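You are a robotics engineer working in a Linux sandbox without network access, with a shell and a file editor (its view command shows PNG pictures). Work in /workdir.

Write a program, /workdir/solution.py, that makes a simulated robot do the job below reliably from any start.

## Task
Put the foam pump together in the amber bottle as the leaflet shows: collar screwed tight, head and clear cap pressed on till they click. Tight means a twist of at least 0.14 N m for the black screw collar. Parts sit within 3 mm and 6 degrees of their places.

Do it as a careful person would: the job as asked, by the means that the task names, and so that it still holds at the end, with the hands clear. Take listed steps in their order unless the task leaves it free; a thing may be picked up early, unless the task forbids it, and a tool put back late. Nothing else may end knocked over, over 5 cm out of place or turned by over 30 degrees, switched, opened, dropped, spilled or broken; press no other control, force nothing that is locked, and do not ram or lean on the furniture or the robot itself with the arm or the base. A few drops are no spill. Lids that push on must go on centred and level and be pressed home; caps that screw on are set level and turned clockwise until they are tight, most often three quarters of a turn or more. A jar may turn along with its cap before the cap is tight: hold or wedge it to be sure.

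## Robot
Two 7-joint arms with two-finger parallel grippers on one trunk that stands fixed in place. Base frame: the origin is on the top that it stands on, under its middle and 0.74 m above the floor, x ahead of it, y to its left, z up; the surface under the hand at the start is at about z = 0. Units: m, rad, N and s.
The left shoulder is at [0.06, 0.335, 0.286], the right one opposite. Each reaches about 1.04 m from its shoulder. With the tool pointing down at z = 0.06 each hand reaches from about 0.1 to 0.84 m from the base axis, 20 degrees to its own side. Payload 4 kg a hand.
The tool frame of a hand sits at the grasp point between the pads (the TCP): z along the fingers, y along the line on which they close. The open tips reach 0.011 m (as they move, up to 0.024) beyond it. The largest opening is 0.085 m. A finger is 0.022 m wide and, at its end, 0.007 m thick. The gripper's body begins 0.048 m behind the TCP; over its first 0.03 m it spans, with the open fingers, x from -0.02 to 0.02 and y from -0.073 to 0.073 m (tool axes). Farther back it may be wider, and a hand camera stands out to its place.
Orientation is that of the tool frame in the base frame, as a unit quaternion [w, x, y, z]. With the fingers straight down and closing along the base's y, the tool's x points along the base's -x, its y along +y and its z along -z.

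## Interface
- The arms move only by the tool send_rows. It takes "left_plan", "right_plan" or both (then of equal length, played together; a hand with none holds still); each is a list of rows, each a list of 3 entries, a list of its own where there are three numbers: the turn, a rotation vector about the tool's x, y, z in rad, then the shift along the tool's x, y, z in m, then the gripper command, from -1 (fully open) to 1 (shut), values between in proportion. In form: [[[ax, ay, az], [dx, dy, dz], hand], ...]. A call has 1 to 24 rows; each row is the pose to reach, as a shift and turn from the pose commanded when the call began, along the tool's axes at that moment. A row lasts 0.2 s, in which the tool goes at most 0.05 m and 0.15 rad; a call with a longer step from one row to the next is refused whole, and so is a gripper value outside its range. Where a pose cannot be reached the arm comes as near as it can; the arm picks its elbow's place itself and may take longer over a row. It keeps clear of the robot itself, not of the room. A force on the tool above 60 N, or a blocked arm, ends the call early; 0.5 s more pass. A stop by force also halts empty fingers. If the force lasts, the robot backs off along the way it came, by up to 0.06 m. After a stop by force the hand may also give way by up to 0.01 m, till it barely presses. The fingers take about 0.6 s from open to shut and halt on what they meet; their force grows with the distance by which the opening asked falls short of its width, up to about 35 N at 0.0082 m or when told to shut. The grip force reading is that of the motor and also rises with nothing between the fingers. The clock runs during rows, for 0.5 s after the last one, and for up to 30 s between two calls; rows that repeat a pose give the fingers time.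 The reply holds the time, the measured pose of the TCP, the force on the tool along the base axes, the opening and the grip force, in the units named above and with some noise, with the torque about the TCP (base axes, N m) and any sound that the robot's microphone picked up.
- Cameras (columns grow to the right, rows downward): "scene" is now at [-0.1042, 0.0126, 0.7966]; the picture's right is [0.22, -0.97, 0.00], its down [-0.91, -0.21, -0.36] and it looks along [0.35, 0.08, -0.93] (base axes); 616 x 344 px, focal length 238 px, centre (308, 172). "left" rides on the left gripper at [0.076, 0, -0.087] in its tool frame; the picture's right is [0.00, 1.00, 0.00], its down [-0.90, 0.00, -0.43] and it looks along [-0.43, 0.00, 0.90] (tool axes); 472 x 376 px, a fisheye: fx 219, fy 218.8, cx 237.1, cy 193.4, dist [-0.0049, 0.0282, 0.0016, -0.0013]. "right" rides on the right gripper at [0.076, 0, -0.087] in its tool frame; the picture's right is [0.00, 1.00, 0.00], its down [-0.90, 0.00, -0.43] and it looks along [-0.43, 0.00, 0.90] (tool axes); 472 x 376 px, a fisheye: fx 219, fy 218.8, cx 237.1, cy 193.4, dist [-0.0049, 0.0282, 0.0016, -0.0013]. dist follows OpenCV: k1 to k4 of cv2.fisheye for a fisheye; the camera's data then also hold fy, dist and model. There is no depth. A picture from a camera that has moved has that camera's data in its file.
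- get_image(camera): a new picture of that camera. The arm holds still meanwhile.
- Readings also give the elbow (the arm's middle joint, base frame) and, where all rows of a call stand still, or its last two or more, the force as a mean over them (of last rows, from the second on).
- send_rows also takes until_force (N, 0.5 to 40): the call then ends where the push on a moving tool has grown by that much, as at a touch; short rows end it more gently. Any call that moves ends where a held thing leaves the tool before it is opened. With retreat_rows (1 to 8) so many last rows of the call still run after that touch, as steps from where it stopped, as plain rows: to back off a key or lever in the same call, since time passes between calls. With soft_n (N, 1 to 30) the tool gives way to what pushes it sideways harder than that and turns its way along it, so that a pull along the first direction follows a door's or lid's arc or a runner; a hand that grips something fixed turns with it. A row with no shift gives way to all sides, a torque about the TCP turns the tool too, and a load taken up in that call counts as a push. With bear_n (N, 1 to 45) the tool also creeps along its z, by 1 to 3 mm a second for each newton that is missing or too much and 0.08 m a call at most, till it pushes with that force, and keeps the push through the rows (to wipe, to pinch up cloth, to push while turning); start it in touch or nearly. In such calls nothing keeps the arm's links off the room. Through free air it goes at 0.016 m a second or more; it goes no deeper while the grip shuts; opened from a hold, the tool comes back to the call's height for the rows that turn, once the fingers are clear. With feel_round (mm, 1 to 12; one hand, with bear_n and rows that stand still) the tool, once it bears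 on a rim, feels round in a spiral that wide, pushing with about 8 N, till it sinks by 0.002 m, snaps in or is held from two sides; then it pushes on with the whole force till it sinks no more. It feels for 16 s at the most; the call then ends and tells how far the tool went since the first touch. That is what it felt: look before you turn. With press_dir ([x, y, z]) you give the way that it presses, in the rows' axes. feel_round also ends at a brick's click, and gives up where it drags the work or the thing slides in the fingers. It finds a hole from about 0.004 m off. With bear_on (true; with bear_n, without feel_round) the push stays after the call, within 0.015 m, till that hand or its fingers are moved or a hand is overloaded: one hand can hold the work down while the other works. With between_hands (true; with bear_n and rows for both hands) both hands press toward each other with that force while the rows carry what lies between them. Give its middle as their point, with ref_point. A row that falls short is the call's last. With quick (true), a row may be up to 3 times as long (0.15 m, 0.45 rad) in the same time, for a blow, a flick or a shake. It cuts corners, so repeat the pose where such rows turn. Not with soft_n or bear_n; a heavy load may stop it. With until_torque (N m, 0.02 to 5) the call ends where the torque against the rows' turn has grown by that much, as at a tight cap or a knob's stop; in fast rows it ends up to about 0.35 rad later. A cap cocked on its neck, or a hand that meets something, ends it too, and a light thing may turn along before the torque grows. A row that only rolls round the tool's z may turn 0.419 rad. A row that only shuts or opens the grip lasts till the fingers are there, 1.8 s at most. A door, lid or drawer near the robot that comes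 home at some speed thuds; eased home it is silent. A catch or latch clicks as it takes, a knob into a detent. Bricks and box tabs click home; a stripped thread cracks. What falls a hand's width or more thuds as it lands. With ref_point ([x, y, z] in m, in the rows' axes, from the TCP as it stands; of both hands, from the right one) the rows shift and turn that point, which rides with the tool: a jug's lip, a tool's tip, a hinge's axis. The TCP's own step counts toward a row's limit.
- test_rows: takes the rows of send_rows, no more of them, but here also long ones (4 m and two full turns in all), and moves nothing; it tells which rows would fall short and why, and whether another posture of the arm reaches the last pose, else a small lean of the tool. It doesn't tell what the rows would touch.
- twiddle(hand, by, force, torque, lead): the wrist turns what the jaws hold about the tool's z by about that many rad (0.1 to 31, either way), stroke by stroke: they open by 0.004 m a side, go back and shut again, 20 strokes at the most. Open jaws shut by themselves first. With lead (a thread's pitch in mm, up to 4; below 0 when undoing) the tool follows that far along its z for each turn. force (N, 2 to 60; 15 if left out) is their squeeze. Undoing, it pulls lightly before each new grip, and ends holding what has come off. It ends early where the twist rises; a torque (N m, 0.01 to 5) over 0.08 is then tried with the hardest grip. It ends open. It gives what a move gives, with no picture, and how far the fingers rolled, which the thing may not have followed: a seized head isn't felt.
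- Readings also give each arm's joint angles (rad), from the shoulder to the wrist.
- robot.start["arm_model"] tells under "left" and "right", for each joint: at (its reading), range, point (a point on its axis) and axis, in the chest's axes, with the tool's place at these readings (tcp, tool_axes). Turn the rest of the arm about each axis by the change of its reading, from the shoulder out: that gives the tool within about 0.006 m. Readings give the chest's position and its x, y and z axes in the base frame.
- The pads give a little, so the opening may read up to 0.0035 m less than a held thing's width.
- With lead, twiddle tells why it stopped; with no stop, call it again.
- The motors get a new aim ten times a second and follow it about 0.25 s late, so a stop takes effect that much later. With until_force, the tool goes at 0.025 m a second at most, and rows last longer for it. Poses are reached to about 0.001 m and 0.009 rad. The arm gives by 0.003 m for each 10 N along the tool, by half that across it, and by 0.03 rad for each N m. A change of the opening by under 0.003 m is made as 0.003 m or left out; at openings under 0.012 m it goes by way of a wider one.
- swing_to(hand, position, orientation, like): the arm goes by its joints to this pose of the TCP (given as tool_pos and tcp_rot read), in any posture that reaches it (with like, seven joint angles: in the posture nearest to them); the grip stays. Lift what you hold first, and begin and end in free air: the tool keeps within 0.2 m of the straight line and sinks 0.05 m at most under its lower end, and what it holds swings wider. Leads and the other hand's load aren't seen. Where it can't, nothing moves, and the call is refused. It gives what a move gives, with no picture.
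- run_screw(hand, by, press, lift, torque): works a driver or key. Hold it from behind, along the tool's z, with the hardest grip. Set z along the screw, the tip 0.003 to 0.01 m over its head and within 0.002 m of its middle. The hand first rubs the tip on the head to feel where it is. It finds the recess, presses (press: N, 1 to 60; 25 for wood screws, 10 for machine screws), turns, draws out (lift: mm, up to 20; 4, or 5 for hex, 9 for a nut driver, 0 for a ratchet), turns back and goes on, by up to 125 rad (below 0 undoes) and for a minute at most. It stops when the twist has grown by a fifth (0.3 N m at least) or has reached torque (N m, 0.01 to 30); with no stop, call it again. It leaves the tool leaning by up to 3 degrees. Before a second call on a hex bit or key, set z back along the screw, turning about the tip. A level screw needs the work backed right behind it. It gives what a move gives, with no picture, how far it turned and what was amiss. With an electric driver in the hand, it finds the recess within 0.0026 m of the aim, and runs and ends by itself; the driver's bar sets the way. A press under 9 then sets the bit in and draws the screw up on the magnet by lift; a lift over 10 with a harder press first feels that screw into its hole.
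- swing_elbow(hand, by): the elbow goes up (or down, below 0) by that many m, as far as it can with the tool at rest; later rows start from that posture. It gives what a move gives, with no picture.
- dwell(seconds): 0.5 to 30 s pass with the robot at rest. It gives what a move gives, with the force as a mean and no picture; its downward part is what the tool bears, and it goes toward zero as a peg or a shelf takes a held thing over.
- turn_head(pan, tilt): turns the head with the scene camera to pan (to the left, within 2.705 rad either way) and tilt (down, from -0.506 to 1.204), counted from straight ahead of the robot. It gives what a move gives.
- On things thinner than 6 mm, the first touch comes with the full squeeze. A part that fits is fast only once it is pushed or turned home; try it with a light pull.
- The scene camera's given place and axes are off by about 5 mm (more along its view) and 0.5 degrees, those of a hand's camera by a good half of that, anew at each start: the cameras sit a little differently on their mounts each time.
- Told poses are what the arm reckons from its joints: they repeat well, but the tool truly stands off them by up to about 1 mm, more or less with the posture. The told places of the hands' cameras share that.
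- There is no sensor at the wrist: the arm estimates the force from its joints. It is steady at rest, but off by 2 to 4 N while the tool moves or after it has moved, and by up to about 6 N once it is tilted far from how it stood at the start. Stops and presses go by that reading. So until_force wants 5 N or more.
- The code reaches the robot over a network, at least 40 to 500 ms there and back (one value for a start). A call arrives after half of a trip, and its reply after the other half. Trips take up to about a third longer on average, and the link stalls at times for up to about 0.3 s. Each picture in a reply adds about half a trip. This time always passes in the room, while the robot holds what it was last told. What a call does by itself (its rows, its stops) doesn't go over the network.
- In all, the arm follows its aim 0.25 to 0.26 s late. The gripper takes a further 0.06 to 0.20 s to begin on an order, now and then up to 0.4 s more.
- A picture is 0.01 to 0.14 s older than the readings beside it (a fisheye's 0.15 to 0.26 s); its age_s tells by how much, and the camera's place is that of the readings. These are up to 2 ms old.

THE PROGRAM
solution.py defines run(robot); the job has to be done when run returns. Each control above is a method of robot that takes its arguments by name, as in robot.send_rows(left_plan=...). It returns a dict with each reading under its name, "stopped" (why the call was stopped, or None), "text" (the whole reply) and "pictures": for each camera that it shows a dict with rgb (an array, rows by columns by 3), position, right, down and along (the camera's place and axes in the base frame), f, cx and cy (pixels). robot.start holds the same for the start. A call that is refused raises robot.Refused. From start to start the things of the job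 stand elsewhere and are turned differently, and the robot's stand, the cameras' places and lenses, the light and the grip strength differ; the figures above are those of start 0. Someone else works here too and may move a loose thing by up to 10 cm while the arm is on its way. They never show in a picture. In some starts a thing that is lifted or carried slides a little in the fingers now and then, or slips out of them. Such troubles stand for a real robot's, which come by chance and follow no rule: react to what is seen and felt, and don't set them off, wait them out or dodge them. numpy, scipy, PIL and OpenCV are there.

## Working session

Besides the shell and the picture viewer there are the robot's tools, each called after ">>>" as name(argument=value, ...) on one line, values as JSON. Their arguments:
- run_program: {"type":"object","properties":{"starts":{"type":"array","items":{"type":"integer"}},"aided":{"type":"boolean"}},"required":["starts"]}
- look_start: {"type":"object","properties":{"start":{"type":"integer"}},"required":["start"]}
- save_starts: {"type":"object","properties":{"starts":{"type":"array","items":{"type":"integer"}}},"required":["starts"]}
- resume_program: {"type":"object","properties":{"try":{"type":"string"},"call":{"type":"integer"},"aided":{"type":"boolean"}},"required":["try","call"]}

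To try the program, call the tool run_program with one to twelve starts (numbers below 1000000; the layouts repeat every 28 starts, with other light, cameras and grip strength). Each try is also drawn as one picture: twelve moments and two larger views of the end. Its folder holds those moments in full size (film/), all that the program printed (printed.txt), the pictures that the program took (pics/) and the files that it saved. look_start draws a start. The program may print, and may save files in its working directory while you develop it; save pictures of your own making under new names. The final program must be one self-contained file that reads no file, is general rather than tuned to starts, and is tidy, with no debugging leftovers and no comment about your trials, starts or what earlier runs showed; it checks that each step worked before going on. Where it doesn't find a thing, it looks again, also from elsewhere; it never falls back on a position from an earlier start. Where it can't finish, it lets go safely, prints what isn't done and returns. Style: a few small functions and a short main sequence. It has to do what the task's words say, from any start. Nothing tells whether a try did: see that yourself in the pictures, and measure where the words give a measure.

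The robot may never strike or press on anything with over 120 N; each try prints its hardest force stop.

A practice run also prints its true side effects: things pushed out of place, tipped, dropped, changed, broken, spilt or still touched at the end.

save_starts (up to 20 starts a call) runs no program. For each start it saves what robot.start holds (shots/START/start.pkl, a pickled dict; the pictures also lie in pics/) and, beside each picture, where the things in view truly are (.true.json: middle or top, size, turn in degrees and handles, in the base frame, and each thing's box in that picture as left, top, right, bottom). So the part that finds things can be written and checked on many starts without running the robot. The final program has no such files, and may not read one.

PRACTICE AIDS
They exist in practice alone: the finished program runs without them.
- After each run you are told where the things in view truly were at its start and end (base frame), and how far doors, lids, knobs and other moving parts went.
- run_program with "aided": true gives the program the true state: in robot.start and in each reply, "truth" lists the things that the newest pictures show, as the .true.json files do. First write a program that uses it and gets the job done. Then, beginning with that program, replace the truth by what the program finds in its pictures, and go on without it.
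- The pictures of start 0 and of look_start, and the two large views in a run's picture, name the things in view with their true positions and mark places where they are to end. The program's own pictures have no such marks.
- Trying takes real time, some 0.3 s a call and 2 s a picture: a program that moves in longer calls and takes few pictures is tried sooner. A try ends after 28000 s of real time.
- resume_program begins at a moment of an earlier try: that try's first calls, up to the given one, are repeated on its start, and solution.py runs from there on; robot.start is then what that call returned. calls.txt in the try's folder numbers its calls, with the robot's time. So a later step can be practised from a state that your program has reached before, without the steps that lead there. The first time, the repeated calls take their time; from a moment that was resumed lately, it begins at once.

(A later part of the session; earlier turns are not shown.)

```bash
cd /workdir; cat src/a_geom* src/b_arm* src/c_parts*
```

```text
"""Put the foam pump together in the amber bottle.

Every part is found in the pictures by fitting its shape, taken with a grasp that both its present
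place and the bottle allow, felt into its seat and checked there before the next one is fetched.
"""
import itertools
from contextlib import suppress
from dataclasses import dataclass, replace

import cv2
import numpy as np
from scipy.spatial.distance import cdist
from scipy.spatial.transform import Rotation

MM = 0.001
X, Y, Z = np.eye(3)
TOOL_DOWN = np.diag([-1.0, 1, -1, 1])
inv, norm = np.linalg.inv, np.linalg.norm
random = np.random.default_rng(0)


class Trouble(Exception):
    """A step did not go as planned."""


def require(condition, complaint):
    if not condition:
        raise Trouble(complaint)


# ---------------------------------------------------------------- poses and solids

def unit(v):
    return v / norm(v, axis=-1, keepdims=True)


def around(count):
    return np.arange(count) * 2 * np.pi / count


def heading(angle):
    return np.stack([np.cos(angle), np.sin(angle), 0 * angle], -1)


def pose(position=(0, 0, 0), axes=np.eye(3)):
    out = np.zeros(np.broadcast_shapes(np.shape(position)[:-1], np.shape(axes)[:-2]) + (4, 4))
    out[..., :3, :3], out[..., :3, 3], out[..., 3, 3] = axes, position, 1
    return out


def spin(axis, angle):
    cross, angle = np.cross(np.eye(3), axis), np.asarray(angle, float)[..., None, None]
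    return np.eye(3) + np.sin(angle) * cross + (1 - np.cos(angle)) * (cross @ cross)


def turn(axis, angle):
    return pose(axes=spin(axis, angle))


def lifted(frame, height):
    return pose(np.multiply.outer(height, Z)) @ frame


def carry(frame, points):
    """Points, or balls (x, y, z, radius), taken out of a frame or of a stack of frames."""
    xyz = points[:, :3] @ np.swapaxes(frame[..., :3, :3], -1, -2) + frame[..., None, :3, 3]
    return np.concatenate([xyz, np.broadcast_to(points[:, 3:], xyz.shape[:-1] + (points.shape[1] - 3,))], -1)


def rod(start, end, radius):
    along = np.subtract(end, start, dtype=float)
    side = unit(np.cross(along, X if abs(along[0]) < 0.9 * norm(along) else Y))
    axes = np.column_stack([np.cross(side, unit(along)), side, unit(along)])
    return pose(start + along / 2, axes), np.array([radius, np.inf, norm(along) / 2])


def block(frame, size):
    return frame, np.array(size) / 2


def lathed(*sections, at=(0, 0)):
    """Rods on one upright axis from (bottom, top, diameter) in millimetres."""
    return [rod(MM * np.r_[at, low], MM * np.r_[at, high], MM * width / 2) for low, high, width in sections]


def moved(frame, solids):
    return [(frame @ own, half) for own, half in solids]


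def distance(points, solids):
    """Signed distance from each point to the nearest of the solids."""
    flat, best = np.ascontiguousarray(points.reshape(-1, 3).T), np.ones(points.shape[:-1]).ravel()
    for frame, half in solids:
        x, y, z = np.abs(frame[:3, :3].T @ flat - (frame[:3, 3] @ frame[:3, :3])[:, None])
        x, y, z = (np.sqrt(x * x + y * y) - half[0], -1.0, z - half[2]) if np.isinf(half[1]) else (x - half[0], y - half[1], z - half[2])
        outside = np.sqrt(np.maximum(x, 0) ** 2 + np.maximum(y, 0) ** 2 + np.maximum(z, 0) ** 2)
        best = np.minimum(best, np.where(outside > 0, outside, np.maximum(np.maximum(x, y), z)))
    return best.reshape(points.shape[:-1])


def first_hit(origin, rays, solids):
    """How far each ray runs before it meets one of the solids."""
    best = np.full(len(rays), 9.0)
    for frame, half in solids:
        start, way = (origin - frame[:3, 3]) @ frame[:3, :3], rays @ frame[:3, :3] + 1e-9
        middle, spread = -start / way, np.abs(half / way)
        if np.isinf(half[1]):
            across = (way[:, :2] ** 2).sum(1, keepdims=True)
            middle[:, :2] = -way[:, :2] @ start[:2, None] / across
            square = middle[:, :1] ** 2 - (start[:2] @ start[:2] - half[0] ** 2) / across
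            spread[:, :2] = np.sign(square) * np.sqrt(np.abs(square))
        near, far = (middle - spread).max(1), (middle + spread).min(1)
        best = np.where((near < far) & (near > 0), np.minimum(best, near), best)
    return best


def gap(balls, solids):
    return (distance(balls[..., :3], solids) - balls[..., 3]).min(-1)


def apart(balls, others):
    a, b = balls[..., :3], others[..., :3]
    square = (a * a).sum(-1)[..., None] + (b * b).sum(-1)[..., None, :] - 2 * a @ np.swapaxes(b, -1, -2)
    return (np.sqrt(np.abs(square)) - balls[..., 3:] - others[..., None, :, 3]).min((-1, -2))


def nearby(solids, point, reach):
    return [solid for solid in solids if distance(point, [solid]) < reach]


def balls_of(solids):
    """A chain of balls along each rod, wide enough to cover it."""
    chains = [carry(frame, np.array([[0, 0, z, half[0]] for z in np.linspace(-half[2], half[2], 2 + int(half[2] / 0.01))]))
              for frame, half in solids]
    return np.vstack(chains + [np.zeros((0, 4))])


# ---------------------------------------------------------------- the robot

OPEN = 0.085
CAMERA_PLACE = np.array([0.076, 0, -0.087])
JOINT_WEIGHTS = np.array([1, 1.3, 1, 1, 0.7, 0.8, 0.3])
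TABLE = [block(pose([0, 0, -0.5]), [4, 4, 1])]
MAST = [rod([0, 0, 0], [0, 0, 0.09], 0.052), block(pose([-0.018, 0, 0.095]), [0.182, 0.056, 0.022]),
        rod([-0.02, 0, 0.1], [-0.16, 0, 0.75], 0.028), rod([-0.12, 0, 0.66], [-0.12, 0, 0.95], 0.13)]
ARM_BASES = [rod([0.06, y, 0], [0.06, y, 0.24], 0.06) for y in (-0.335, 0.335)]      # with the room the robot leaves round them


def tip_reach(width):
    """How far the finger tips stand beyond the tool point at this opening."""
    return np.sqrt(0.057 ** 2 - (width / 2 - 0.005) ** 2) - 0.0325


def hand_balls(width):
    tip, face, share = tip_reach(width), width / 2, width / OPEN
    root, knuckle = np.array([face + 0.021, tip - 0.052]), np.array([0.051 + 0.012 * share, -0.068 - 0.02 * share])
    side = [(x, face + 0.007, tip - z, 0.007) for x in (-0.005, 0.005) for z in (0.012, 0.022, 0.032)]
    side += [(x, face + 0.0035, tip - 0.0035, 0.004) for x in (-0.008, 0.008)]
    side += [(x, face + 0.012, tip - 0.045, 0.012) for x in (-0.006, 0.006)]
    side += [(x, *(root + s * (knuckle - root)), 0.013) for x in (-0.007, 0.007) for s in (0, 0.5, 1)]
    side += [(x, face / 2 + 0.013, -0.042 - 0.012 * share, 0.011) for x in (-0.008, 0.008)]
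    side += [(0, 0.02, -0.069, 0.021), (0, 0.012, -0.098, 0.032), (0.058, 0.026, -0.158, 0.027)]
    body = [(0, 0, -z, 0.041) for z in (0.12, 0.16, 0.2)] + [(0.082, 0, -0.103, 0.022), (-0.042, 0, -0.107, 0.025)]
    return np.vstack([side, np.multiply(side, [1, -1, 1, 1]), body])


def fingers(width):
    """The finger ends as blocks."""
    return [block(pose([0, side * (width + thick) / 2, tip_reach(width) - back - 0.0185]), [0.022, thick, 0.037])
            for side in (-1, 1) for thick, back in ((0.007, 0), (0.014, 0.006))]


def hand_points(width):
    """The hand's balls together with the sharp borders of its pads."""
    tip, face = tip_reach(width), width / 2
    pad = [(x, face + y, tip, 0) for x in np.linspace(-0.011, 0.011, 5) for y in (0, 0.007)]
    pad += [(x, face, tip - z, 0) for x in (-0.011, 0.011) for z in np.linspace(0.004, 0.028, 7)]
    return np.vstack([hand_balls(width), pad, np.multiply(pad, [1, -1, 1, 1])])


class Chain:
    """Kinematics of one arm, for many postures at once."""

    def __init__(self, start, side):
        model = start["arm_model"][side]
        frame, self.points, self.axes = pose(start["chest position"]), [], []
        for point, axis, angle in zip(np.array(model["point"]), unit(np.array(model["axis"])), model["at"]):
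            self.points.append(carry(frame, point[None])[0])
            self.axes.append(frame[:3, :3] @ axis)
            frame = frame @ pose(point) @ turn(axis, -angle) @ pose(-point)
        self.tool = frame @ pose(model["tcp"], Rotation.from_matrix(np.transpose(model["tool_axes"])).as_matrix())
        self.low, self.high = np.transpose(model["range"])

    def forward(self, q):
        """Tool poses, joint places and joint axes."""
        axes, origin, joints, pivots = np.eye(3)[None], np.zeros((len(q), 3)), [], []
        for point, axis, angle in zip(self.points, self.axes, q.T):
            joints.append(axes @ point + origin)
            axes = axes @ spin(axis, angle)
            pivots.append(axes @ axis)
            origin = joints[-1] - axes @ point
        return pose(origin, axes) @ self.tool, np.stack(joints, 1), np.stack(pivots, 1)

    def follow(self, q, target):
        """Bring each posture to the tool pose; also tell which of them get there."""
        for _ in range(5):
            tool, joints, pivots = self.forward(q)
            twist = Rotation.from_matrix(target[:3, :3] @ np.swapaxes(tool[:, :3, :3], 1, 2)).as_rotvec()
            miss = np.hstack([target[:3, 3] - tool[:, :3, 3], 0.3 * twist])
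            if np.abs(miss).max() < 1e-4:
                break
            rates = np.concatenate([np.cross(pivots, tool[:, None, :3, 3] - joints), 0.3 * pivots], 2)
            step = rates @ np.linalg.solve(np.swapaxes(rates, 1, 2) @ rates + 1e-5 * np.eye(6), miss[..., None])
            q = q + np.clip(step[..., 0], -0.4, 0.4)
        return q, norm(miss, axis=1) < 5e-4

    def slack(self, q):
        return np.minimum(q - self.low, self.high - q).min(-1)

    def within(self, q):
        return np.clip(q, self.low + 0.2, self.high - 0.2)

    def postures(self, target):
        """Postures that put the tool at the pose, with the elbow swung out in steps."""
        shoulder = self.points[1]
        upper, fore, hand = np.diff([shoulder[2], self.points[3][2], self.points[5][2], self.tool[2, 3]])
        wrist = target[:3, 3] - hand * target[:3, 2] - shoulder
        cosine = (wrist @ wrist - upper ** 2 - fore ** 2) / (2 * upper * fore)
        if not -0.86 < cosine < 0.99:
            return np.zeros((0, 7))
        bend, line = np.arccos(cosine), unit(wrist)
        lean = np.arctan2(fore * np.sin(bend), upper + fore * cosine)
        hinge = spin(line, np.linspace(-1.35, 1.35, 13)) @ unit(np.cross(Z, line))
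        along = np.cos(lean) * line + np.sin(lean) * np.cross(line, hinge)
        first = np.stack([np.cross(hinge, along), hinge, along], 2)
        last = np.swapaxes(first @ spin(Y, bend), 1, 2) @ target[:3, :3] @ self.tool[:3, :3].T
        ends = [(e, e * [1, -1, 1] + [np.pi, 0, np.pi]) for e in map(euler_angles, (first, last))]
        q = np.vstack([np.column_stack([a, np.full(len(a), bend), b]) for a, b in itertools.product(*ends)])
        q, there = self.follow(q * np.sign(np.sum(self.axes, 1)), target)
        q = (q + np.pi) % (2 * np.pi) - np.pi
        return q[there & (self.slack(q) > 0.12)]


def euler_angles(axes):
    """Turns about z, y and z that give these axes."""
    return np.column_stack([np.arctan2(axes[:, 1, 2], axes[:, 0, 2]), np.arccos(np.clip(axes[:, 2, 2], -1, 1)),
                            np.arctan2(axes[:, 2, 1], -axes[:, 2, 0])])


def link_balls(tool, joints):
    """Balls along the upper arm (the first ten, from the shoulder on), the forearm and the wrist."""
    links = [(joints[:, 1], joints[:, 3], np.linspace(0, 1, 10)), (joints[:, 3], joints[:, 5], np.linspace(0.14, 1, 7)),
             (joints[:, 5], tool[:, :3, 3], (0.12, 0.24))]
    centres = np.stack([a + s * (b - a) for a, b, steps in links for s in steps], 1)
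    radii = MM * np.array([60, 52, 49, 48, 48, 48, 48, 50, 54, 60, 51, 47, 44, 43, 44, 48, 51, 47, 43])
    return np.dstack([centres, np.broadcast_to(radii, centres.shape[:2])])


def route(chain, start, goal, clearance, margin, rounds=60):
    """Postures to pass between two postures, from two random trees that grow until they meet."""
    ends = np.array([start, goal])
    room = clearance(ends) - 0.002

    def free_share(a, b, count):
        q = np.linspace(a, b, count + 1)[1:].reshape(-1, 7)
        need = np.minimum(margin, (room + 0.03 * norm(q[:, None, :6] - ends[:, :6], axis=2)).min(1))
        return np.cumprod((clearance(q) >= need).reshape(count, -1), 0).mean(0)

    def joined(a, b):
        return all(free_share(a, b, 1 + int(np.abs(b - a).max() / step))[0] == 1 for step in (0.3, 0.04))

    trees, tried = [[[start]], [[goal]]], np.zeros((1, 1))
    for _ in range(rounds):
        tips = [np.array([path[-1] for path in tree]) for tree in trees]
        tried = np.pad(tried, [(0, len(own) - size) for own, size in zip(tips, tried.shape)])
        spans = cdist(*(own * JOINT_WEIGHTS for own in tips)) + tried
        for i, j in zip(*np.unravel_index(np.argsort(spans, None)[:6], spans.shape)):
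            tried[i] += 0.1
            tried[:, j] += 0.1
            if joined(tips[0][i], tips[1][j]):
                path, short = trees[0][i] + trees[1][j][::-1], [0]
                while short[-1] < len(path) - 1:
                    short.append(next(k for k in range(len(path) - 1, 0, -1) if k == short[-1] + 1 or joined(path[short[-1]], path[k])))
                return [path[k] for k in short[1:]]
        for tree, own, others in zip(trees, tips, tips[::-1]):
            aims = np.vstack([random.choice(own, 12), random.choice(others, 12)]) + 0.8 * random.standard_normal((24, 7))
            nearest = cdist(aims * JOINT_WEIGHTS, own * JOINT_WEIGHTS).argmin(1)
            steps = 0.7 * unit(chain.within(aims) - own[nearest])
            shares = free_share(own[nearest], chain.within(own[nearest] + steps), 10)
            tree += [tree[i] + [own[i] + share * (chain.within(own[i] + step) - own[i])]
                     for i, step, share in zip(nearest, steps, shares) if share > 0.25]
    return None


class Arm:
    """One arm: its readings, the pose it was last told and its basic moves."""

    def __init__(self, robot, side):
        self.robot, self.side, self.chain = robot, side, Chain(robot.start, side)
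        self.part, self.grasp, self.opening, self.clicked = None, None, OPEN, False
        self.shunned = []      # postures to which no way was found
        self.read(robot.start)

    def read(self, reply, aim=None):
        self.q = np.array(reply[self.side + "_joint angles"])
        axes = Rotation.from_quat(np.roll(reply[self.side + "_tcp_rot"], -1)).as_matrix()
        self.tool = pose(reply[self.side + "_tool_pos"], axes)
        self.width, self.force = reply[self.side + "_grip_width"], np.array(reply[self.side + "_contact_force"])
        self.aim = self.tool if aim is None else aim
        self.reply, self.clicked = reply, self.clicked or "snap" in str(reply.get("heard"))

    def holding(self):
        return self.reply[self.side + "_grasp_force"] > 1.5 and self.width > self.opening

    def balls(self, loaded=True):
        tool, joints, _ = self.chain.forward(self.q[None])
        return np.vstack([link_balls(tool, joints)[0], carry(self.tool, self.hand(loaded))])

    def hand(self, loaded=True):
        load = moved(inv(self.grasp.tool), self.part.solids) if self.part and loaded else []
        return np.vstack([hand_balls(self.width), balls_of(load)])

    def clearance(self, q, solids, other, hand):
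        """Least distance in each posture to the things and to the robot itself; a sagging elbow counts as lack of room."""
        tool, joints, _ = self.chain.forward(q)
        links, hands = link_balls(tool, joints), carry(tool, hand)
        outer = np.concatenate([links[:, 10:], hands], 1)
        line = unit(joints[:, 5] - joints[:, 1])
        upright = (unit(np.cross(line, joints[:, 3] - joints[:, 1])) * unit(np.cross(line, Z))).sum(1)
        return np.min([gap(links[:, 2:], MAST) - 0.012, gap(outer, ARM_BASES), apart(outer[:, 5:], links[:, :4]) - 0.032,
                       apart(np.concatenate([links, hands], 1), other) - 0.017, gap(links[:, 2:], solids), gap(hands, solids + MAST),
                       0.3 * (upright - 0.15), 0.7 - tool[:, 2, 3]], 0)

    def swing(self, q, halvings=3):
        """Go by the joints, in halves where the tool would stray far from the straight line; tell whether that worked."""
        tools = self.chain.forward(np.linspace(self.q, q, 15))[0]
        line = tools[:, :3, 3]
        if norm(line - np.linspace(line[0], line[-1], 15), axis=1).max() < 0.1 and line[:, 2].min() > line[[0, -1], 2].min() - 0.03:
            quaternion = np.roll(Rotation.from_matrix(tools[-1, :3, :3]).as_quat(), 1)
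            with suppress(self.robot.Refused):
                reply = self.robot.swing_to(hand=self.side, position=line[-1].tolist(), orientation=quaternion.tolist(), like=q.tolist())
                self.read(reply, None if reply["stopped"] else tools[-1])
                require(not reply["stopped"], f"the {self.side} arm was stopped: {reply['stopped']}")
                return np.abs(self.q - q).max() < 0.15
        return halvings > 0 and self.swing((self.q + q) / 2, halvings - 1) and self.swing(q, halvings - 1)

    def move(self, target, step=0.02, touch=None):
        """Go straight to a pose; with touch, only until the push has grown by so much. Tell whether it got there."""
        start, change = self.aim, inv(self.aim) @ target
        twist, way = Rotation.from_matrix(change[:3, :3]).as_rotvec(), change[:3, 3]
        count = int(np.clip(max(norm(way) / step, norm(twist) / 0.1) + 1, 1, 24))
        grip = float(np.clip(1 - 2 * self.opening / OPEN, -1, 1))
        rows = [[(twist * s).tolist(), (way * s).tolist(), grip] for s in np.arange(1, count + 1) / count]
        reply = self.robot.send_rows(**{self.side + "_plan": rows}, **({"until_force": touch} if touch else {}))
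        self.read(reply, target)
        if reply["stopped"]:
            share = np.clip((inv(start) @ self.tool)[:3, 3] @ way / (way @ way + 1e-12), 0, 1)
            self.aim = start @ pose(share * way, Rotation.from_rotvec(share * twist).as_matrix())
        if norm(self.aim[:3, 3] - self.tool[:3, 3]) > 0.0035 + norm(self.force) / 1500:
            self.aim = self.tool
        return self.aim is target

    def grip(self, opening):
        self.opening = float(np.clip(opening, 0, OPEN))
        self.move(self.aim)


# ---------------------------------------------------------------- the things of the job

@dataclass(eq=False)
class Band:
    """A stretch of an axis in a part that may be gripped, the width there and by how much less the fingers are closed."""
    low: float
    high: float
    width: float
    squeeze: float
    frame: np.ndarray         # has that axis as its z
    azimuths: list            # round it, if not all will do


@dataclass(eq=False)
class Thing:
    """Shape and handling data; a thing's frame is at its foot, with z up as it sits in the bottle."""
    name: str
    colour: str
    solids: list
    holes: list = ()          # mouths of its bores, which show as edges
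    bands: list = ()
    seat: float = 0.0         # height of its foot when it rests in its place
    proud: float = 0.0        # how far above its seat it stands before it is screwed or pressed home
    drop: float = 0.0         # how far above its seat it may be let go
    rest: float = 90.0        # tilt of its axis in degrees when it lies on its side

    def __post_init__(self):
        sizes = [np.where(np.isinf(half), half[0], half) for _, half in self.solids]
        self.height, self.size = top_of(self.solids), np.max(sizes)
        self.middle = np.average([frame[:3, 3] for frame, _ in self.solids], 0, np.prod(sizes, 1))
        self.skin = np.vstack([carry(frame, skin_of(half)) for frame, half in self.solids])


def skin_of(half):
    """Points all over a rod's side, or a block's corners."""
    if np.isfinite(half[1]):
        return np.array(list(itertools.product((-1, 1), repeat=3))) * half
    return np.vstack([heading(around(16)) * half[0] + z * Z for z in np.linspace(-half[2], half[2], 2 + int(half[2] / 0.005))])


def top_of(solids):
    return max(frame[2, 3] + half[2] for frame, half in solids if frame[2, 2] > 0.5)


def band(low, high, width, squeeze=3, frame=np.eye(4), azimuths=()):
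    return Band(MM * low, MM * high, MM * width, MM * squeeze, frame, np.radians(azimuths))


def mouths(*rows, at=(0, 0)):
    return lathed(*[(height - 0.01, height + 0.01, width) for height, width in rows], at=at)


SPOUT = block(pose([0.0095, 0, 0.0243]), [0.018, 0.01, 0.008])
OVER_SPOUT = band(19, 29, 30.5, 9, pose(0.0033 * X), [side + turned for side in (90, -90) for turned in range(-30, 31, 10)])
END_TO_END = band(-8, 8, 30, 4, pose(0.015 * Z) @ turn(X, np.pi / 2), [0, 180])
WALL = band(7, 10, 10, 1.7, azimuths=range(0, 360, 30))      # the finger inside the ring wedges in a harder or a skewed grip
BOTTLE = Thing("amber bottle", "amber", lathed((0, 85, 55.5), (96.5, 113, 40)))
SEAL = Thing("neck seal", "red", lathed((0, 6, 34), (6, 9, 40)), mouths((9, 28.5)), [WALL], 0.107, drop=0.002)
BARREL = Thing("pump barrel", "white", lathed((0, 54, 5.5), (54, 80.5, 16), (80.5, 118, 28), (106, 109.3, 39)), mouths((118, 23)),
               [band(106, 109.5, 39, 5), band(109.5, 118, 28.5), band(88, 106, 28)], 0.010, drop=0.012, rest=81)
SPRING = Thing("pump spring", "glitter", lathed((0, 52, 10)), [], [band(20, 52, 10)], 0.066, drop=0.022)
PISTON = Thing("teal piston", "teal", lathed((0, 13, 22), (13, 52, 12.8)), mouths((52, 10.5)), [band(14, 52, 13.5)], 0.108, rest=96)
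COLLAR = Thing("black screw collar", "black", lathed((0, 27.5, 47.3), (27.5, 32, 43), (32, 37, 22)), mouths((37, 14.3)),
               [band(4, 27, 46.7, 7)], 0.101, proud=0.0065)
GAUZE = Thing("yellow gauze insert", "yellow", lathed((0, 20, 9)), mouths((0, 6.2), (20, 6.2)), [band(0, 20, 9)], 0.150, drop=0.003)
HEAD = Thing("white pump head", "white", lathed((0, 14, 20.7), (14, 30, 24)) + [SPOUT], mouths((0, 15)),
             [band(14, 30, 24), band(0, 14, 20.5), OVER_SPOUT, END_TO_END], 0.146, proud=0.005)
CAP = Thing("clear dust cap", "clear", lathed((0, 53, 47)), [], [band(20, 53, 46.3)], 0.1295, proud=0.001)
SHOULDER = lathed((85, 96.5, 50))
PARTS = [SEAL, BARREL, SPRING, PISTON, COLLAR, GAUZE, HEAD, CAP]

STATIONS = {SEAL: (-105, -40, 21), SPRING: (-35, -40, 9), GAUZE: (35, -40, 21), HEAD: (105, -40, 9),
            PISTON: (-105, 40, 9), COLLAR: (-35, 40, 9), CAP: (35, 40, 9), BARREL: (105, 40, 13)}
PEGS = {SEAL: [(9, 21, 32), (21, 26.5, 25)], SPRING: [(9, 27, 22)], GAUZE: [(9, 27, 19.5)], HEAD: [(9, 18, 11.5)],
        PISTON: [(9, 17, 8)], COLLAR: [(9, 17, 25)], CAP: [(9, 16, 35.5)], BARREL: [(9, 93, 32)]}
BOARD = Thing("pump drying board", "wood", [block(pose([0, 0, 0.0045]), [0.28, 0.15, 0.009])]
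              + [solid for part, peg in PEGS.items() for solid in lathed(*peg, at=STATIONS[part][:2])])
LEAFLET = Thing("leaflet", "paper", [block(pose([0, -0.095, 0]) @ turn(X, -0.51) @ pose([0, 0.001, 0.152]), [0.421, 0.002, 0.304])])
EASEL = LEAFLET.solids + [block(pose([0, 0.03, 0.06]), [0.42, 0.13, 0.12]), block(pose([0, 0.04, 0.1]), [0.42, 0.075, 0.2])]
TOP = Thing("table", "table", [block(pose([0, 0, -0.02]), [0.8, 1.22, 0.04])])
PADS = Thing("open finger pads", "mixed", [block(pose([0, side * y, -0.008]), [0.0217, thick, 0.037])
                                           for side in (-1, 1) for y, thick in ((0.04325, 0.0015), (0.0465, 0.005))])

# Ranges of red over green, blue over green and brightness, as logarithms and counted from the table's.
COLOURS = {"table": [(-0.02, 0.02), (-0.03, 0.03), (-0.6, 0.4)], "wood": [(0.13, 0.21), (-0.35, -0.17), (-0.6, 0.35)],
           "paper": [(0.06, 0.13), (-0.1, -0.03), (0.05, 0.7)], "white": [(0.055, 0.1), (-0.08, -0.02), (-0.3, 0.7)],
           "amber": [(0.27, 0.6), (-0.6, -0.05), (-1.2, -0.2)], "red": [(0.5, 1.2), (-0.5, -0.1), (-0.8, 0.4)],
           "teal": [(-1.0, -0.15), (-0.2, 0.1), (-1.3, 0.2)], "black": [(-0.05, 0.2), (-0.2, 0.1), (-3, -0.7)],
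           "yellow": [(0.12, 0.45), (-1.5, -0.42), (-1.0, 0.6)], "clear": [(-0.07, -0.025), (0.045, 0.12), (-0.6, 0.5)]}


def lowest(part, axes):
    """Height of a part's lowest point over its frame's origin when it is turned like that."""
    ups = [(axes @ frame[:3, 2:], half) for frame, half in part.solids]
    return np.min([up[..., 2, 1] - np.abs(up[..., 2, 0]) * half[2] - np.sqrt(np.abs(1 - up[..., 2, 0] ** 2)) * half[0] for up, half in ups], 0)


def lying(part):
    """A part's pose when it rests on its side at the origin with its top toward x."""
    frame = turn(Y, np.radians(part.rest))
    return pose(-frame[:3, 2] * part.height / 2 * [1, 1, 0] - lowest(part, (frame @ turn(Z, np.pi / 2))[:3, :3]) * Z) @ frame
```

```bash
cd /workdir; cat src/d_vision* src/e_plan*
```

```text
# ---------------------------------------------------------------- seeing

BLURS = (3.0, 1.2, 0.0)


def blurred(image, sigma):
    return cv2.GaussianBlur(np.float32(image), (0, 0), sigma) if sigma else np.float32(image)


def sample(image, pixels):
    return cv2.remap(image, pixels, None, cv2.INTER_LINEAR)


def edge_maps(rgb):
    """Edges as (cos, sin) of twice their direction, strong and faint ones alike, at each of the blurs."""
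    smooth = blurred(rgb, 0.7)
    dx, dy = cv2.Scharr(smooth, -1, 1, 0), cv2.Scharr(smooth, -1, 0, 1)
    power = (dx * dx + dy * dy).sum(2)
    scale = cv2.dilate(power, np.ones((5, 5))) + 5 * np.median(power[power > 0])
    edges = np.dstack([(dx * dx - dy * dy).sum(2), 2 * (dx * dy).sum(2)]) / scale[..., None]
    return {blur: blurred(edges, blur) * np.float32(np.hypot(1, blur)) for blur in BLURS}


class View:
    """One picture with its camera, its colours as against the table's, its edges and how far the robot lets it see."""

    def __init__(self, picture, balls, error=np.eye(4)):
        axes = Rotation.from_matrix(np.column_stack([picture[key] for key in ("right", "down", "along")])).as_matrix()
        self.frame, self.lens = pose(picture["position"], axes) @ error, picture.get("dist")
        self.focal, self.centre = np.array([picture["f"], picture.get("fy", picture["f"])]), np.array([picture["cx"], picture["cy"]]) - 0.5
        tone = np.log(np.float32(picture["rgb"]) + 12)
        self.edges, self.glitter = edge_maps(picture["rgb"]), np.clip(cv2.cornerMinEigenVal(tone.mean(2), 5) / 0.015, 0, 1)
        flat = (np.dstack(np.meshgrid(np.arange(0, tone.shape[1], 2), np.arange(0, tone.shape[0], 2))) + 0.01 - self.centre) / self.focal
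        angles = np.linspace(0, 1.5, 300)
        angle = np.interp(norm(flat, axis=-1, keepdims=True), self.bent(angles), angles)
        self.rays = np.dstack([unit(flat) * np.sin(angle), np.cos(angle)])
        self.free = np.where(angle[..., 0] < 1.02, np.float32(9), 0)
        for ball in carry(inv(self.frame), balls):
            along, square = self.rays @ ball[:3], ball[:3] @ ball[:3] - ball[3] ** 2
            hit = along > np.sqrt(square) if square > 0 else along > 9
            self.free[hit] = np.minimum(self.free[hit], along[hit] - ball[3] / 2)
        red, green, blue = cv2.split(blurred(tone, 0.7))
        hues = np.dstack([red - green, blue - green, (red + green + blue) / 3])
        ground = np.stack(np.meshgrid(np.arange(0, 0.5, 0.01), np.arange(-0.5, 0.5, 0.01), [0]), -1).reshape(-1, 3)
        ground = ground[self.sees(ground, self.free)]
        tints = sample(blurred(hues, 2), self.pixels(ground)[None])[0] if len(ground) else hues[0]
        self.hues = hues - np.median(tints[np.argsort(tints[:, 0] - tints[:, 1] - 0.05 * tints[:, 2])[:1 + len(tints) // 3]], 0)

    @property
    def eye(self):
        return self.frame[:3, 3]

    def within(self, frame):
        """This view with its camera counted from another frame."""
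        self.frame = inv(frame) @ self.frame
        return self

    def bent(self, angle):
        return np.tan(np.minimum(angle, 1.5)) if self.lens is None else angle * np.polyval([*self.lens[::-1], 1], angle * angle)

    def pixels(self, points, frame=np.eye(4)):
        """Where the points of a frame, or of a stack of frames, fall in the picture."""
        local = carry(inv(self.frame) @ frame, points)
        across = np.hypot(local[..., 0], local[..., 1]) + 1e-9
        return np.float32(local[..., :2] * (self.bent(np.arctan2(across, local[..., 2])) / across)[..., None] * self.focal + self.centre)

    def depth(self, solids):
        """How far each ray runs free, at half the picture's size."""
        depth = self.free.copy()
        for frame, half in moved(inv(self.frame), solids):
            middle, size = frame[:3, 3], norm(np.where(np.isinf(half), 0, half))
            near = self.rays @ middle > np.sqrt(middle @ middle - size ** 2) if norm(middle) > size else depth > 0
            depth[near] = np.minimum(depth[near], first_hit(np.zeros(3), self.rays[near], [(frame, half)]))
        return depth

    def sees(self, points, depth):
        column, row = np.int32(np.clip(self.pixels(points) / 2 + 1.5, 0, np.add(depth.shape[::-1], 1))).T
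        return np.pad(depth, 1)[row, column] > norm(points - self.eye, axis=1) - 0.008

    def share(self, colour):
        """How much each pixel looks like a colour, from 0 to 1."""
        if colour not in COLOURS:
            return self.glitter if colour == "glitter" else np.full_like(self.glitter, 0.4)
        low, high = np.float32(COLOURS[colour]).T
        return np.exp(-np.square((self.hues - np.clip(self.hues, low, high)) / np.float32([0.02, 0.04, 0.15])).sum(2))


def edges_of(frame, half, eye, step):
    """Points along the rims and flanks of a rod or the edges of a block: place, tangent times length, inward direction."""
    spaced = [np.linspace(-1, 1, 2 * int(min(size, 1) / step) + 5)[1::2, None] for size in 2 * half]
    if np.isinf(half[1]):
        radial, local = heading(around(int(6.3 * half[0] / step) + 8)), (eye - frame[:3, 3]) @ frame[:3, :3]
        lines = [(half[0] * radial + end * half[2] * Z, 2 * np.pi * half[0] * np.cross(Z, radial)) for end in (-1, 1)]
        swing = np.arccos(min(1, half[0] / norm(local[:2])))
        lines += [(half[0] * heading(np.arctan2(local[1], local[0]) + side * swing) + spaced[2] * half[2] * Z, 2 * half[2] * Z) for side in (-1, 1)]
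    else:
        lines = [(np.roll([0, *corner], k) * half + spaced[k] * np.roll(X, k) * half, 2 * np.roll(X, k) * half)
                 for k in range(3) for corner in itertools.product((-1, 1), repeat=2)]
    points, tangents = np.vstack([line for line, _ in lines]), np.vstack([0 * line + way / len(line) for line, way in lines])
    return carry(frame, points), tangents @ frame[:3, :3].T, -points @ frame[:3, :3].T


class Match:
    """Rates poses of one thing by how well its outline meets the edges and colours of one view."""

    def __init__(self, thing, view, others, close=[]):
        """The other solids hide it roughly; close ones, which it may stand in, hide it exactly."""
        self.thing, self.view, self.others, self.close = thing, view, others, close
        self.depth = cv2.erode(view.depth(others), np.ones((3, 3)))
        share = view.share(thing.colour)
        if thing is CAP:      # it tints the table blue and makes wood look like the table
            covered = cv2.resize(np.float32(view.depth(others) < view.depth(TABLE)), share.shape[::-1])
            share = np.maximum(share, covered * view.share("table"))
        self.shares = {blur: blurred(share, blur) for blur in BLURS}

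    def against(self, ground):
        """The depths of only those rays that end on the ground."""
        bare = cv2.erode(np.uint8(self.view.depth(ground) < np.minimum(self.view.depth(self.others) + 0.001, 1.5)), np.ones((5, 5)))
        return self.depth * bare

    def outline(self, place, blur):
        """What is seen of the outline: points just inside and outside it, lengths in pixels, and where the thing's colour ends."""
        thing, eye = self.thing, carry(inv(place), self.view.eye[None])[0]
        pixel = norm(eye) / self.view.focal[0]
        step = max((2 + 1.5 * blur) * pixel, max(half[np.isfinite(half)].max() for _, half in thing.solids) / 25)
        pieces = [edges_of(frame, half, eye, step) for frame, half in [*thing.solids, *thing.holes]]
        points, tangents, inward = map(np.vstack, zip(*pieces))
        solid = np.arange(len(points)) < sum(len(piece[0]) for piece in pieces[:len(thing.solids)])
        span = norm(points - eye, axis=1)
        rays = (points - eye) / span[:, None]
        seen = first_hit(eye, rays, thing.solids + moved(inv(place), self.close)) > span - 0.0015
        seen &= self.view.sees(carry(place, points), self.depth)
        normals = np.cross(tangents, rays) + 1e-12
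        lengths = norm(normals, axis=1) / span * self.view.focal[0] * np.where(solid, 1, 0.5)
        normals = unit(normals) * (np.sign((normals * inward).sum(1)) * span * (1.5 + blur / 2) / self.view.focal[0])[:, None]
        sides = np.array([points + normals, points - normals])[:, seen]
        inner, outer = (self.coloured(eye, unit(side - eye)) for side in sides)
        return np.vstack(np.where((outer > inner)[:, None], sides[::-1], sides)), lengths[seen], inner != outer

    def coloured(self, eye, rays):
        """Which rays meet the thing where it has its colour: the gauze has pale ends."""
        span = first_hit(eye, rays, self.thing.solids)
        return (span < 8) & (norm((eye + span[:, None] * rays)[:, :2], axis=1) >= 0.98 * GAUZE.solids[0][1][0] * (self.thing is GAUZE))

    def rate(self, outline, places, blur):
        points, lengths, border = outline
        if not len(points):
            return np.zeros(len(places))
        inner, outer = np.split(self.view.pixels(points, places), 2, 1)
        dx, dy = np.moveaxis(inner - outer, -1, 0)
        cos, sin = np.moveaxis(sample(self.view.edges[blur], (inner + outer) / 2), -1, 0)
        edge = np.clip((cos * (dx * dx - dy * dy) + 2 * sin * dx * dy) / (dx * dx + dy * dy + 1e-9), -0.3, 1)
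        colour = sample(self.shares[blur], inner) - 0.5 * sample(self.shares[blur], outer) - 0.25
        edgy, tinted = {SPRING: (0, 1), GAUZE: (0.5, 1)}.get(self.thing, (1, 1 if blur else 0.2))
        return (edgy * (edge - 0.15) + tinted * colour * border) @ lengths


def climb(rate, spread, rounds=6, count=90):
    """The best-rated vector near zero, by drawing tries and narrowing in on the better ones; also what spread is left."""
    mean, shape = 0 * spread, np.diag(spread)
    for _ in range(rounds):
        draws = random.standard_normal((count // 2, len(shape))) @ shape
        draws = np.vstack([draws, -draws])
        best = draws[np.argsort(-rate(mean + draws))[:count // 9]]
        mean, shape = mean + best.mean(0), np.linalg.qr(np.vstack([0.45 * shape, 0.85 * best / np.sqrt(len(best))]), "r")
    return mean


def nudge(change, pivot=np.zeros(3)):
    """Rigid moves from shifts and turns about a point."""
    return pose(pivot + change[..., :3], Rotation.from_rotvec(change[..., 3:]).as_matrix()) @ pose(-pivot)


@dataclass
class Find:
    place: np.ndarray
    score: float              # grows with the length of outline that the pictures bear out
    length: float             # of the outline that should be seen, in pixels
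    misses: list = ()         # how far beside this place each view shows it

    @property
    def quality(self):
        return self.score / (self.length + 20)


def fit(matches, place, spread, ground=[], blurs=BLURS, rounds=6):
    """Refine a pose that may be off by the given shifts and turns; with ground, the thing tends to come to rest on it."""
    thing = matches[0].thing
    for stage, blur in enumerate(blurs):
        outlines, middle = [match.outline(place, blur) for match in matches], carry(place, thing.middle[None])[0]
        length, support = sum(outline[1].sum() for outline in outlines), nearby(ground, middle, 2 * thing.size + 0.04) * (thing in PARTS)

        def likeness(places):
            return sum(match.rate(outline, places, blur) for match, outline in zip(matches, outlines))

        def sunk(places):
            return np.maximum(0, -distance(carry(places, thing.skin), support).min(1)) if support else np.zeros(1)

        def rate(changes):
            places = nudge(changes, middle) @ place
            return likeness(places) - bool(support) * length * 30 / (1 + blur) * (changes[:, 2] + 3 * sunk(places))
        place = nudge(climb(rate, np.multiply(spread, 0.4 ** stage), rounds), middle) @ place
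    return Find(place, (likeness(place[None]) - 100 * length * np.maximum(0, sunk(place[None]) - 0.004))[0], length)


def triangulate(matches, place, doubt):
    """Shift a pose toward the lines of sight on which the views show the thing, as far as the doubt along each axis allows."""
    weight, pull, sights = np.diag(1 / np.square(doubt)), np.zeros(3), []
    for match in matches:
        find, ray = fit([match], place, [0.0015] * 3 + [0] * 3, blurs=BLURS[1:]), unit(middle_of(match.thing, place) - match.view.eye)
        across, shift = (np.eye(3) - np.outer(ray, ray)) * (find.quality > 0.1), (find.place - place)[:3, 3]
        trust = across * min(1, find.score / 40) / 0.0007 ** 2
        weight, pull, sights = weight + trust, pull + trust @ shift, sights + [(find.score, find.length, across, shift)]
    move, (scores, lengths, _, _) = np.linalg.solve(weight, pull), zip(*sights)
    return Find(pose(move) @ place, sum(scores), sum(lengths), [across @ (shift - move) for *_, across, shift in sights])


def line_up(views, find):
    """Take out each camera's own small error, so that all views show a find just where it is."""
    for view, miss in zip(views, find.misses):
        view.within(pose(miss))


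def seeds(matches, centre, radius, ground):
    """Spots over which the views agree on the thing's colour against the bare ground."""
    thing = matches[0].thing
    steps = np.arange(-radius, radius, max(thing.size / 15, 0.003))
    spots = np.stack(np.meshgrid(centre[0] + steps, centre[1] + steps, [0]), -1).reshape(-1, 3)
    votes, depths = np.zeros(len(spots)), [match.against(ground) if thing in PARTS else match.depth for match in matches]
    for height in (0.05, 0.06) if thing is CAP else (0.01, 0.02, 0.03) if thing in PARTS else [np.clip(thing.middle[2], 0, 0.05)]:
        points = spots + height * Z
        seen = [match.view.sees(points, depth) for match, depth in zip(matches, depths)]
        shares = [sample(match.shares[BLURS[1]], match.view.pixels(points).reshape(len(steps), -1, 2)).ravel() for match in matches]
        votes = np.maximum(votes, np.multiply(seen, shares).sum(0) / (np.sum(seen, 0) + 1))
    allowed = (distance(spots, ground) < 0.002) & (norm((spots - centre)[:, :2], axis=1) < radius)
    votes = allowed * blurred((votes * allowed).reshape(len(steps), -1), 0.5 * thing.size / (steps[1] - steps[0])).ravel()
    least = 0.25 * votes.max()
    while votes.max() > least:
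        spot = spots[votes.argmax()]
        votes[norm(spots - spot, axis=1) < (max(1.7 * thing.size, 0.02) if thing in PARTS else thing.size)] = 0
        yield spot


def stances(thing):
    """The ways a thing may stand or lie with its middle over the origin."""
    if thing not in PARTS:
        ways = turn(Z, around(1 if thing.name == BOTTLE.name else 24))
    else:
        rolls = [turn(Z, roll) for roll in ((-1.2, 1.2) if thing is HEAD else (0,))]
        ways = [flip @ turn(Z, yaw) for flip in (np.eye(4), turn(X, np.pi))[:1 + (thing is not CAP)] for yaw in around(8 if thing is HEAD else 1)]
        ways += [turn(Z, yaw) @ turn(Y, 0.28) for yaw in around(8) if thing in (SEAL, COLLAR, CAP)]
        ways += [turn(Z, yaw) @ lying(thing) @ roll for yaw in around(16) for roll in rolls]
    return [pose(-carry(way, thing.middle[None])[0] * [1, 1, 0]) @ way for way in ways]


def settled(thing, place, ground):
    """The pose raised or lowered till the thing touches the table or the board."""
    skin = carry(place, thing.skin)
    floor = np.where(distance(skin * [1, 1, 0] + 0.005 * Z, ground) < 0, 0.009, 0)
    return lifted(place, np.max(floor - skin[:, 2])) if thing in PARTS else place


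def rested(thing, place, ground):
    """A found pose put right: standing or lying flat where it nearly does, and on the ground where it nearly touches it."""
    for up, least in [(Z, 0.99), (-Z, 0.99)] + [([-0.4, side, 0], 0.93) for side in (-0.917, 0.917) if thing is HEAD]:
        if place[2, :3] @ up > least:
            place = nudge(np.r_[0, 0, 0, np.cross(place[:3, :3] @ up, Z)], middle_of(thing, place)) @ place
    return settled(thing, place, ground) if abs(settled(thing, place, ground) - place).max() < 0.004 else place


def middle_of(thing, place):
    return carry(place, thing.middle[None])[0]


def freedom(thing, shift, angle):
    """How a thing at rest may be off: parts in any way, the others only along the table."""
    return [shift, shift, 0.4 * shift, angle, angle, angle] if thing in PARTS else [shift, shift, 0, 0, 0, angle * (thing.name != BOTTLE.name)]


def best_finds(finds, count):
    return sorted(finds, key=lambda find: -find.score)[:count]


def search(matches, centre, radius, ground, count=5, blurs=BLURS):
    """The best find of a thing on the ground within a circle."""
    thing, rough = matches[0].thing, []
    reach, coarse = max(0.3 * thing.size, 0.005), BLURS[thing in PARTS]
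    for spot in itertools.islice(seeds(matches, centre, radius, ground), count):
        near = sorted(matches, key=lambda match: norm(match.view.eye - spot) - match.view.sees(spot[None] + 0.02 * Z, match.depth)[0])[:3]
        rough += [fit(near, settled(thing, pose(spot) @ stance, ground), [reach, reach, 0, 0, 0, 0.12], blurs=(coarse, blurs[-1]), rounds=3)
                  for stance in stances(thing)]
    finds = best_finds([fit(matches, settled(thing, find.place, ground), freedom(thing, 0.6 * reach, 0.1), ground, (coarse, *blurs[1:]))
                        for find in best_finds(rough, 8)], 2) or [Find(np.eye(4), 0, 0)]
    if thing is HEAD:
        finds = best_finds([fit(matches, finds[0].place @ turn(Z, roll), freedom(thing, MM, 0.05), ground, BLURS[1:], 2) for roll in around(24)], 2)
    return best_finds([fit(matches, find.place, freedom(thing, 0.3 * reach, 0.05), ground, blurs[1:]) for find in finds], 1)[0]

# ---------------------------------------------------------------- planning grasps

@dataclass
class Grasp:
    tool: np.ndarray          # the tool's pose in the part's frame
    band: Band
    opening: float
    cost: float


def holds(band, tilt):
    """Tool poses at this tilt from a part's axis that hold the band, and what each lacks of a perfect hold."""
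    heights = [band.low + 0.0102] if band is WALL else np.arange(band.low - 0.006, band.high + 0.008, 0.002)
    backs = np.arange(0, 0.011, 0.002) * np.sign(np.sin(tilt)) if abs(np.sin(tilt)) > 0.1 else [0]
    tools = pose([(-back, 0.0146 * (band is WALL), height) for back in backs for height in heights])
    tools = tools @ turn(Y, -tilt) @ TOOL_DOWN @ pose([0, 0, 0.01 - tip_reach(band.width)])
    x, _, z = np.moveaxis(carry(inv(tools), np.outer(np.linspace(band.low, band.high, 15), Z)), -1, 0)
    behind = tip_reach(band.width) - z
    inside = np.min([0.011 - np.abs(x), behind, 0.037 - behind], 0)
    depth, length = inside.max(-1), (inside > 0).mean(-1) * (band.high - band.low)
    lack = 2 * np.maximum(0, 1 - depth / 0.008) + np.maximum(0, 1 - length / 0.014) + np.maximum(0, 3 - length / 0.002)
    good = (depth > 0.0025) & (length > min(0.005, 0.8 * (band.high - band.low)))
    return tools[good], lack[good]


def release_height(part, width, tools, below, room=1.5 * MM):
    """How far above its seat the part has to be let go for the fingers to clear what is below."""
    hand = np.vstack([hand_points(width), hand_points(width + 0.008)])
    heights = np.r_[np.arange(0, part.drop + MM / 2, MM), np.inf]
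    clear = [gap(carry(lifted(tools, part.seat + part.proud + h), hand), below) > room - 2.5 * MM * (part is SEAL) for h in heights[:-1]]
    return heights[np.argmax(clear + [np.full(np.shape(clear[0]), True)], 0)]


def approach(tool):
    return pose(0.05 * unit(Z - tool[..., :3, 2])) @ tool


def best_grasp(part, band, place, options, costs, solids):
    """The cheapest of some like tool poses, if any fits, counting also how narrowly the hand gets there."""
    own = [] if band is WALL else moved(place, part.solids)
    wider = [(frame, half) for frame, half in own if half[0] > band.width / 2 + MM or np.isfinite(half[1]) and not len(band.azimuths)]
    tools, least = place @ options, (0.5 if band is WALL else 1.2) * MM
    shut = gap(carry(tools, hand_points(band.width)), solids + wider)
    order = np.argsort(costs + 100 * np.maximum(0, 0.005 - shut) + 100 * (shut < least))[:4]
    order, found = order[shut[order] > least], []
    for play in ((0.005,) if band is WALL else (0.009, 0.006, 0.004)) if len(order) else ():
        opening = band.width + 2 * play
        way = np.linspace(tools[order], approach(tools[order]), 5)
        room = np.minimum(gap(carry(way, hand_points(opening)), solids + own).min(0), shut[order])
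        total = costs[order] + 100 * np.maximum(0, 0.005 - room) + 20 * np.maximum(0, 0.012 - room) + 40 * (0.009 - play)
        found += [Grasp(options[i], band, opening, cost) for i, cost, fits in zip(order, total, room > least) if fits]
        if room[0] > 0.005:
            break
    return sorted(found, key=lambda grasp: grasp.cost)[:1]


def grasps(part, place, solids, below=None):
    """Grasps of a part where it lies, cheapest first; with below, only such as can also put it into the bottle."""
    solids = nearby(solids + MAST + ARM_BASES, place[:3, 3], 0.3)
    kinds, found, drops = [], [], {}
    for band in part.bands:
        for tilt in [0] if band is WALL else np.radians(np.arange(-165, 181, 15)):
            tools, lack = holds(band, tilt)
            azimuths = band.azimuths if len(band.azimuths) else np.arctan2(place[2, 1], place[2, 0]) + around(24)
            for frame in band.frame @ turn(Z, azimuths) if len(tools) else []:
                up = (place @ frame @ tools[0])[2, :3]
                if up[2] < 0.01 and abs(up[1]) < 0.45:
                    awkward = 0.8 * (1 + up[2]) + 0.25 * abs(tilt) + 1.5 * max(0, -up[0]) + 2 * abs(up[1])
                    kinds.append((band, tilt, frame @ tools, lack + awkward))
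    for band, tilt, options, costs in sorted(kinds, key=lambda kind: kind[3].min()):
        found.sort(key=lambda grasp: -grasp.cost)
        while found and found[-1].cost < costs.min() + 0.3:
            yield found.pop()
        if (band, tilt) not in drops:
            drops[band, tilt] = 0 if below is None else release_height(part, band.width, options, below)
        costs = costs + 30 * drops[band, tilt]
        if costs.min() < np.inf:
            found += best_grasp(part, band, place, options[costs < np.inf], costs[costs < np.inf], solids)
    yield from sorted(found, key=lambda grasp: grasp.cost)
```

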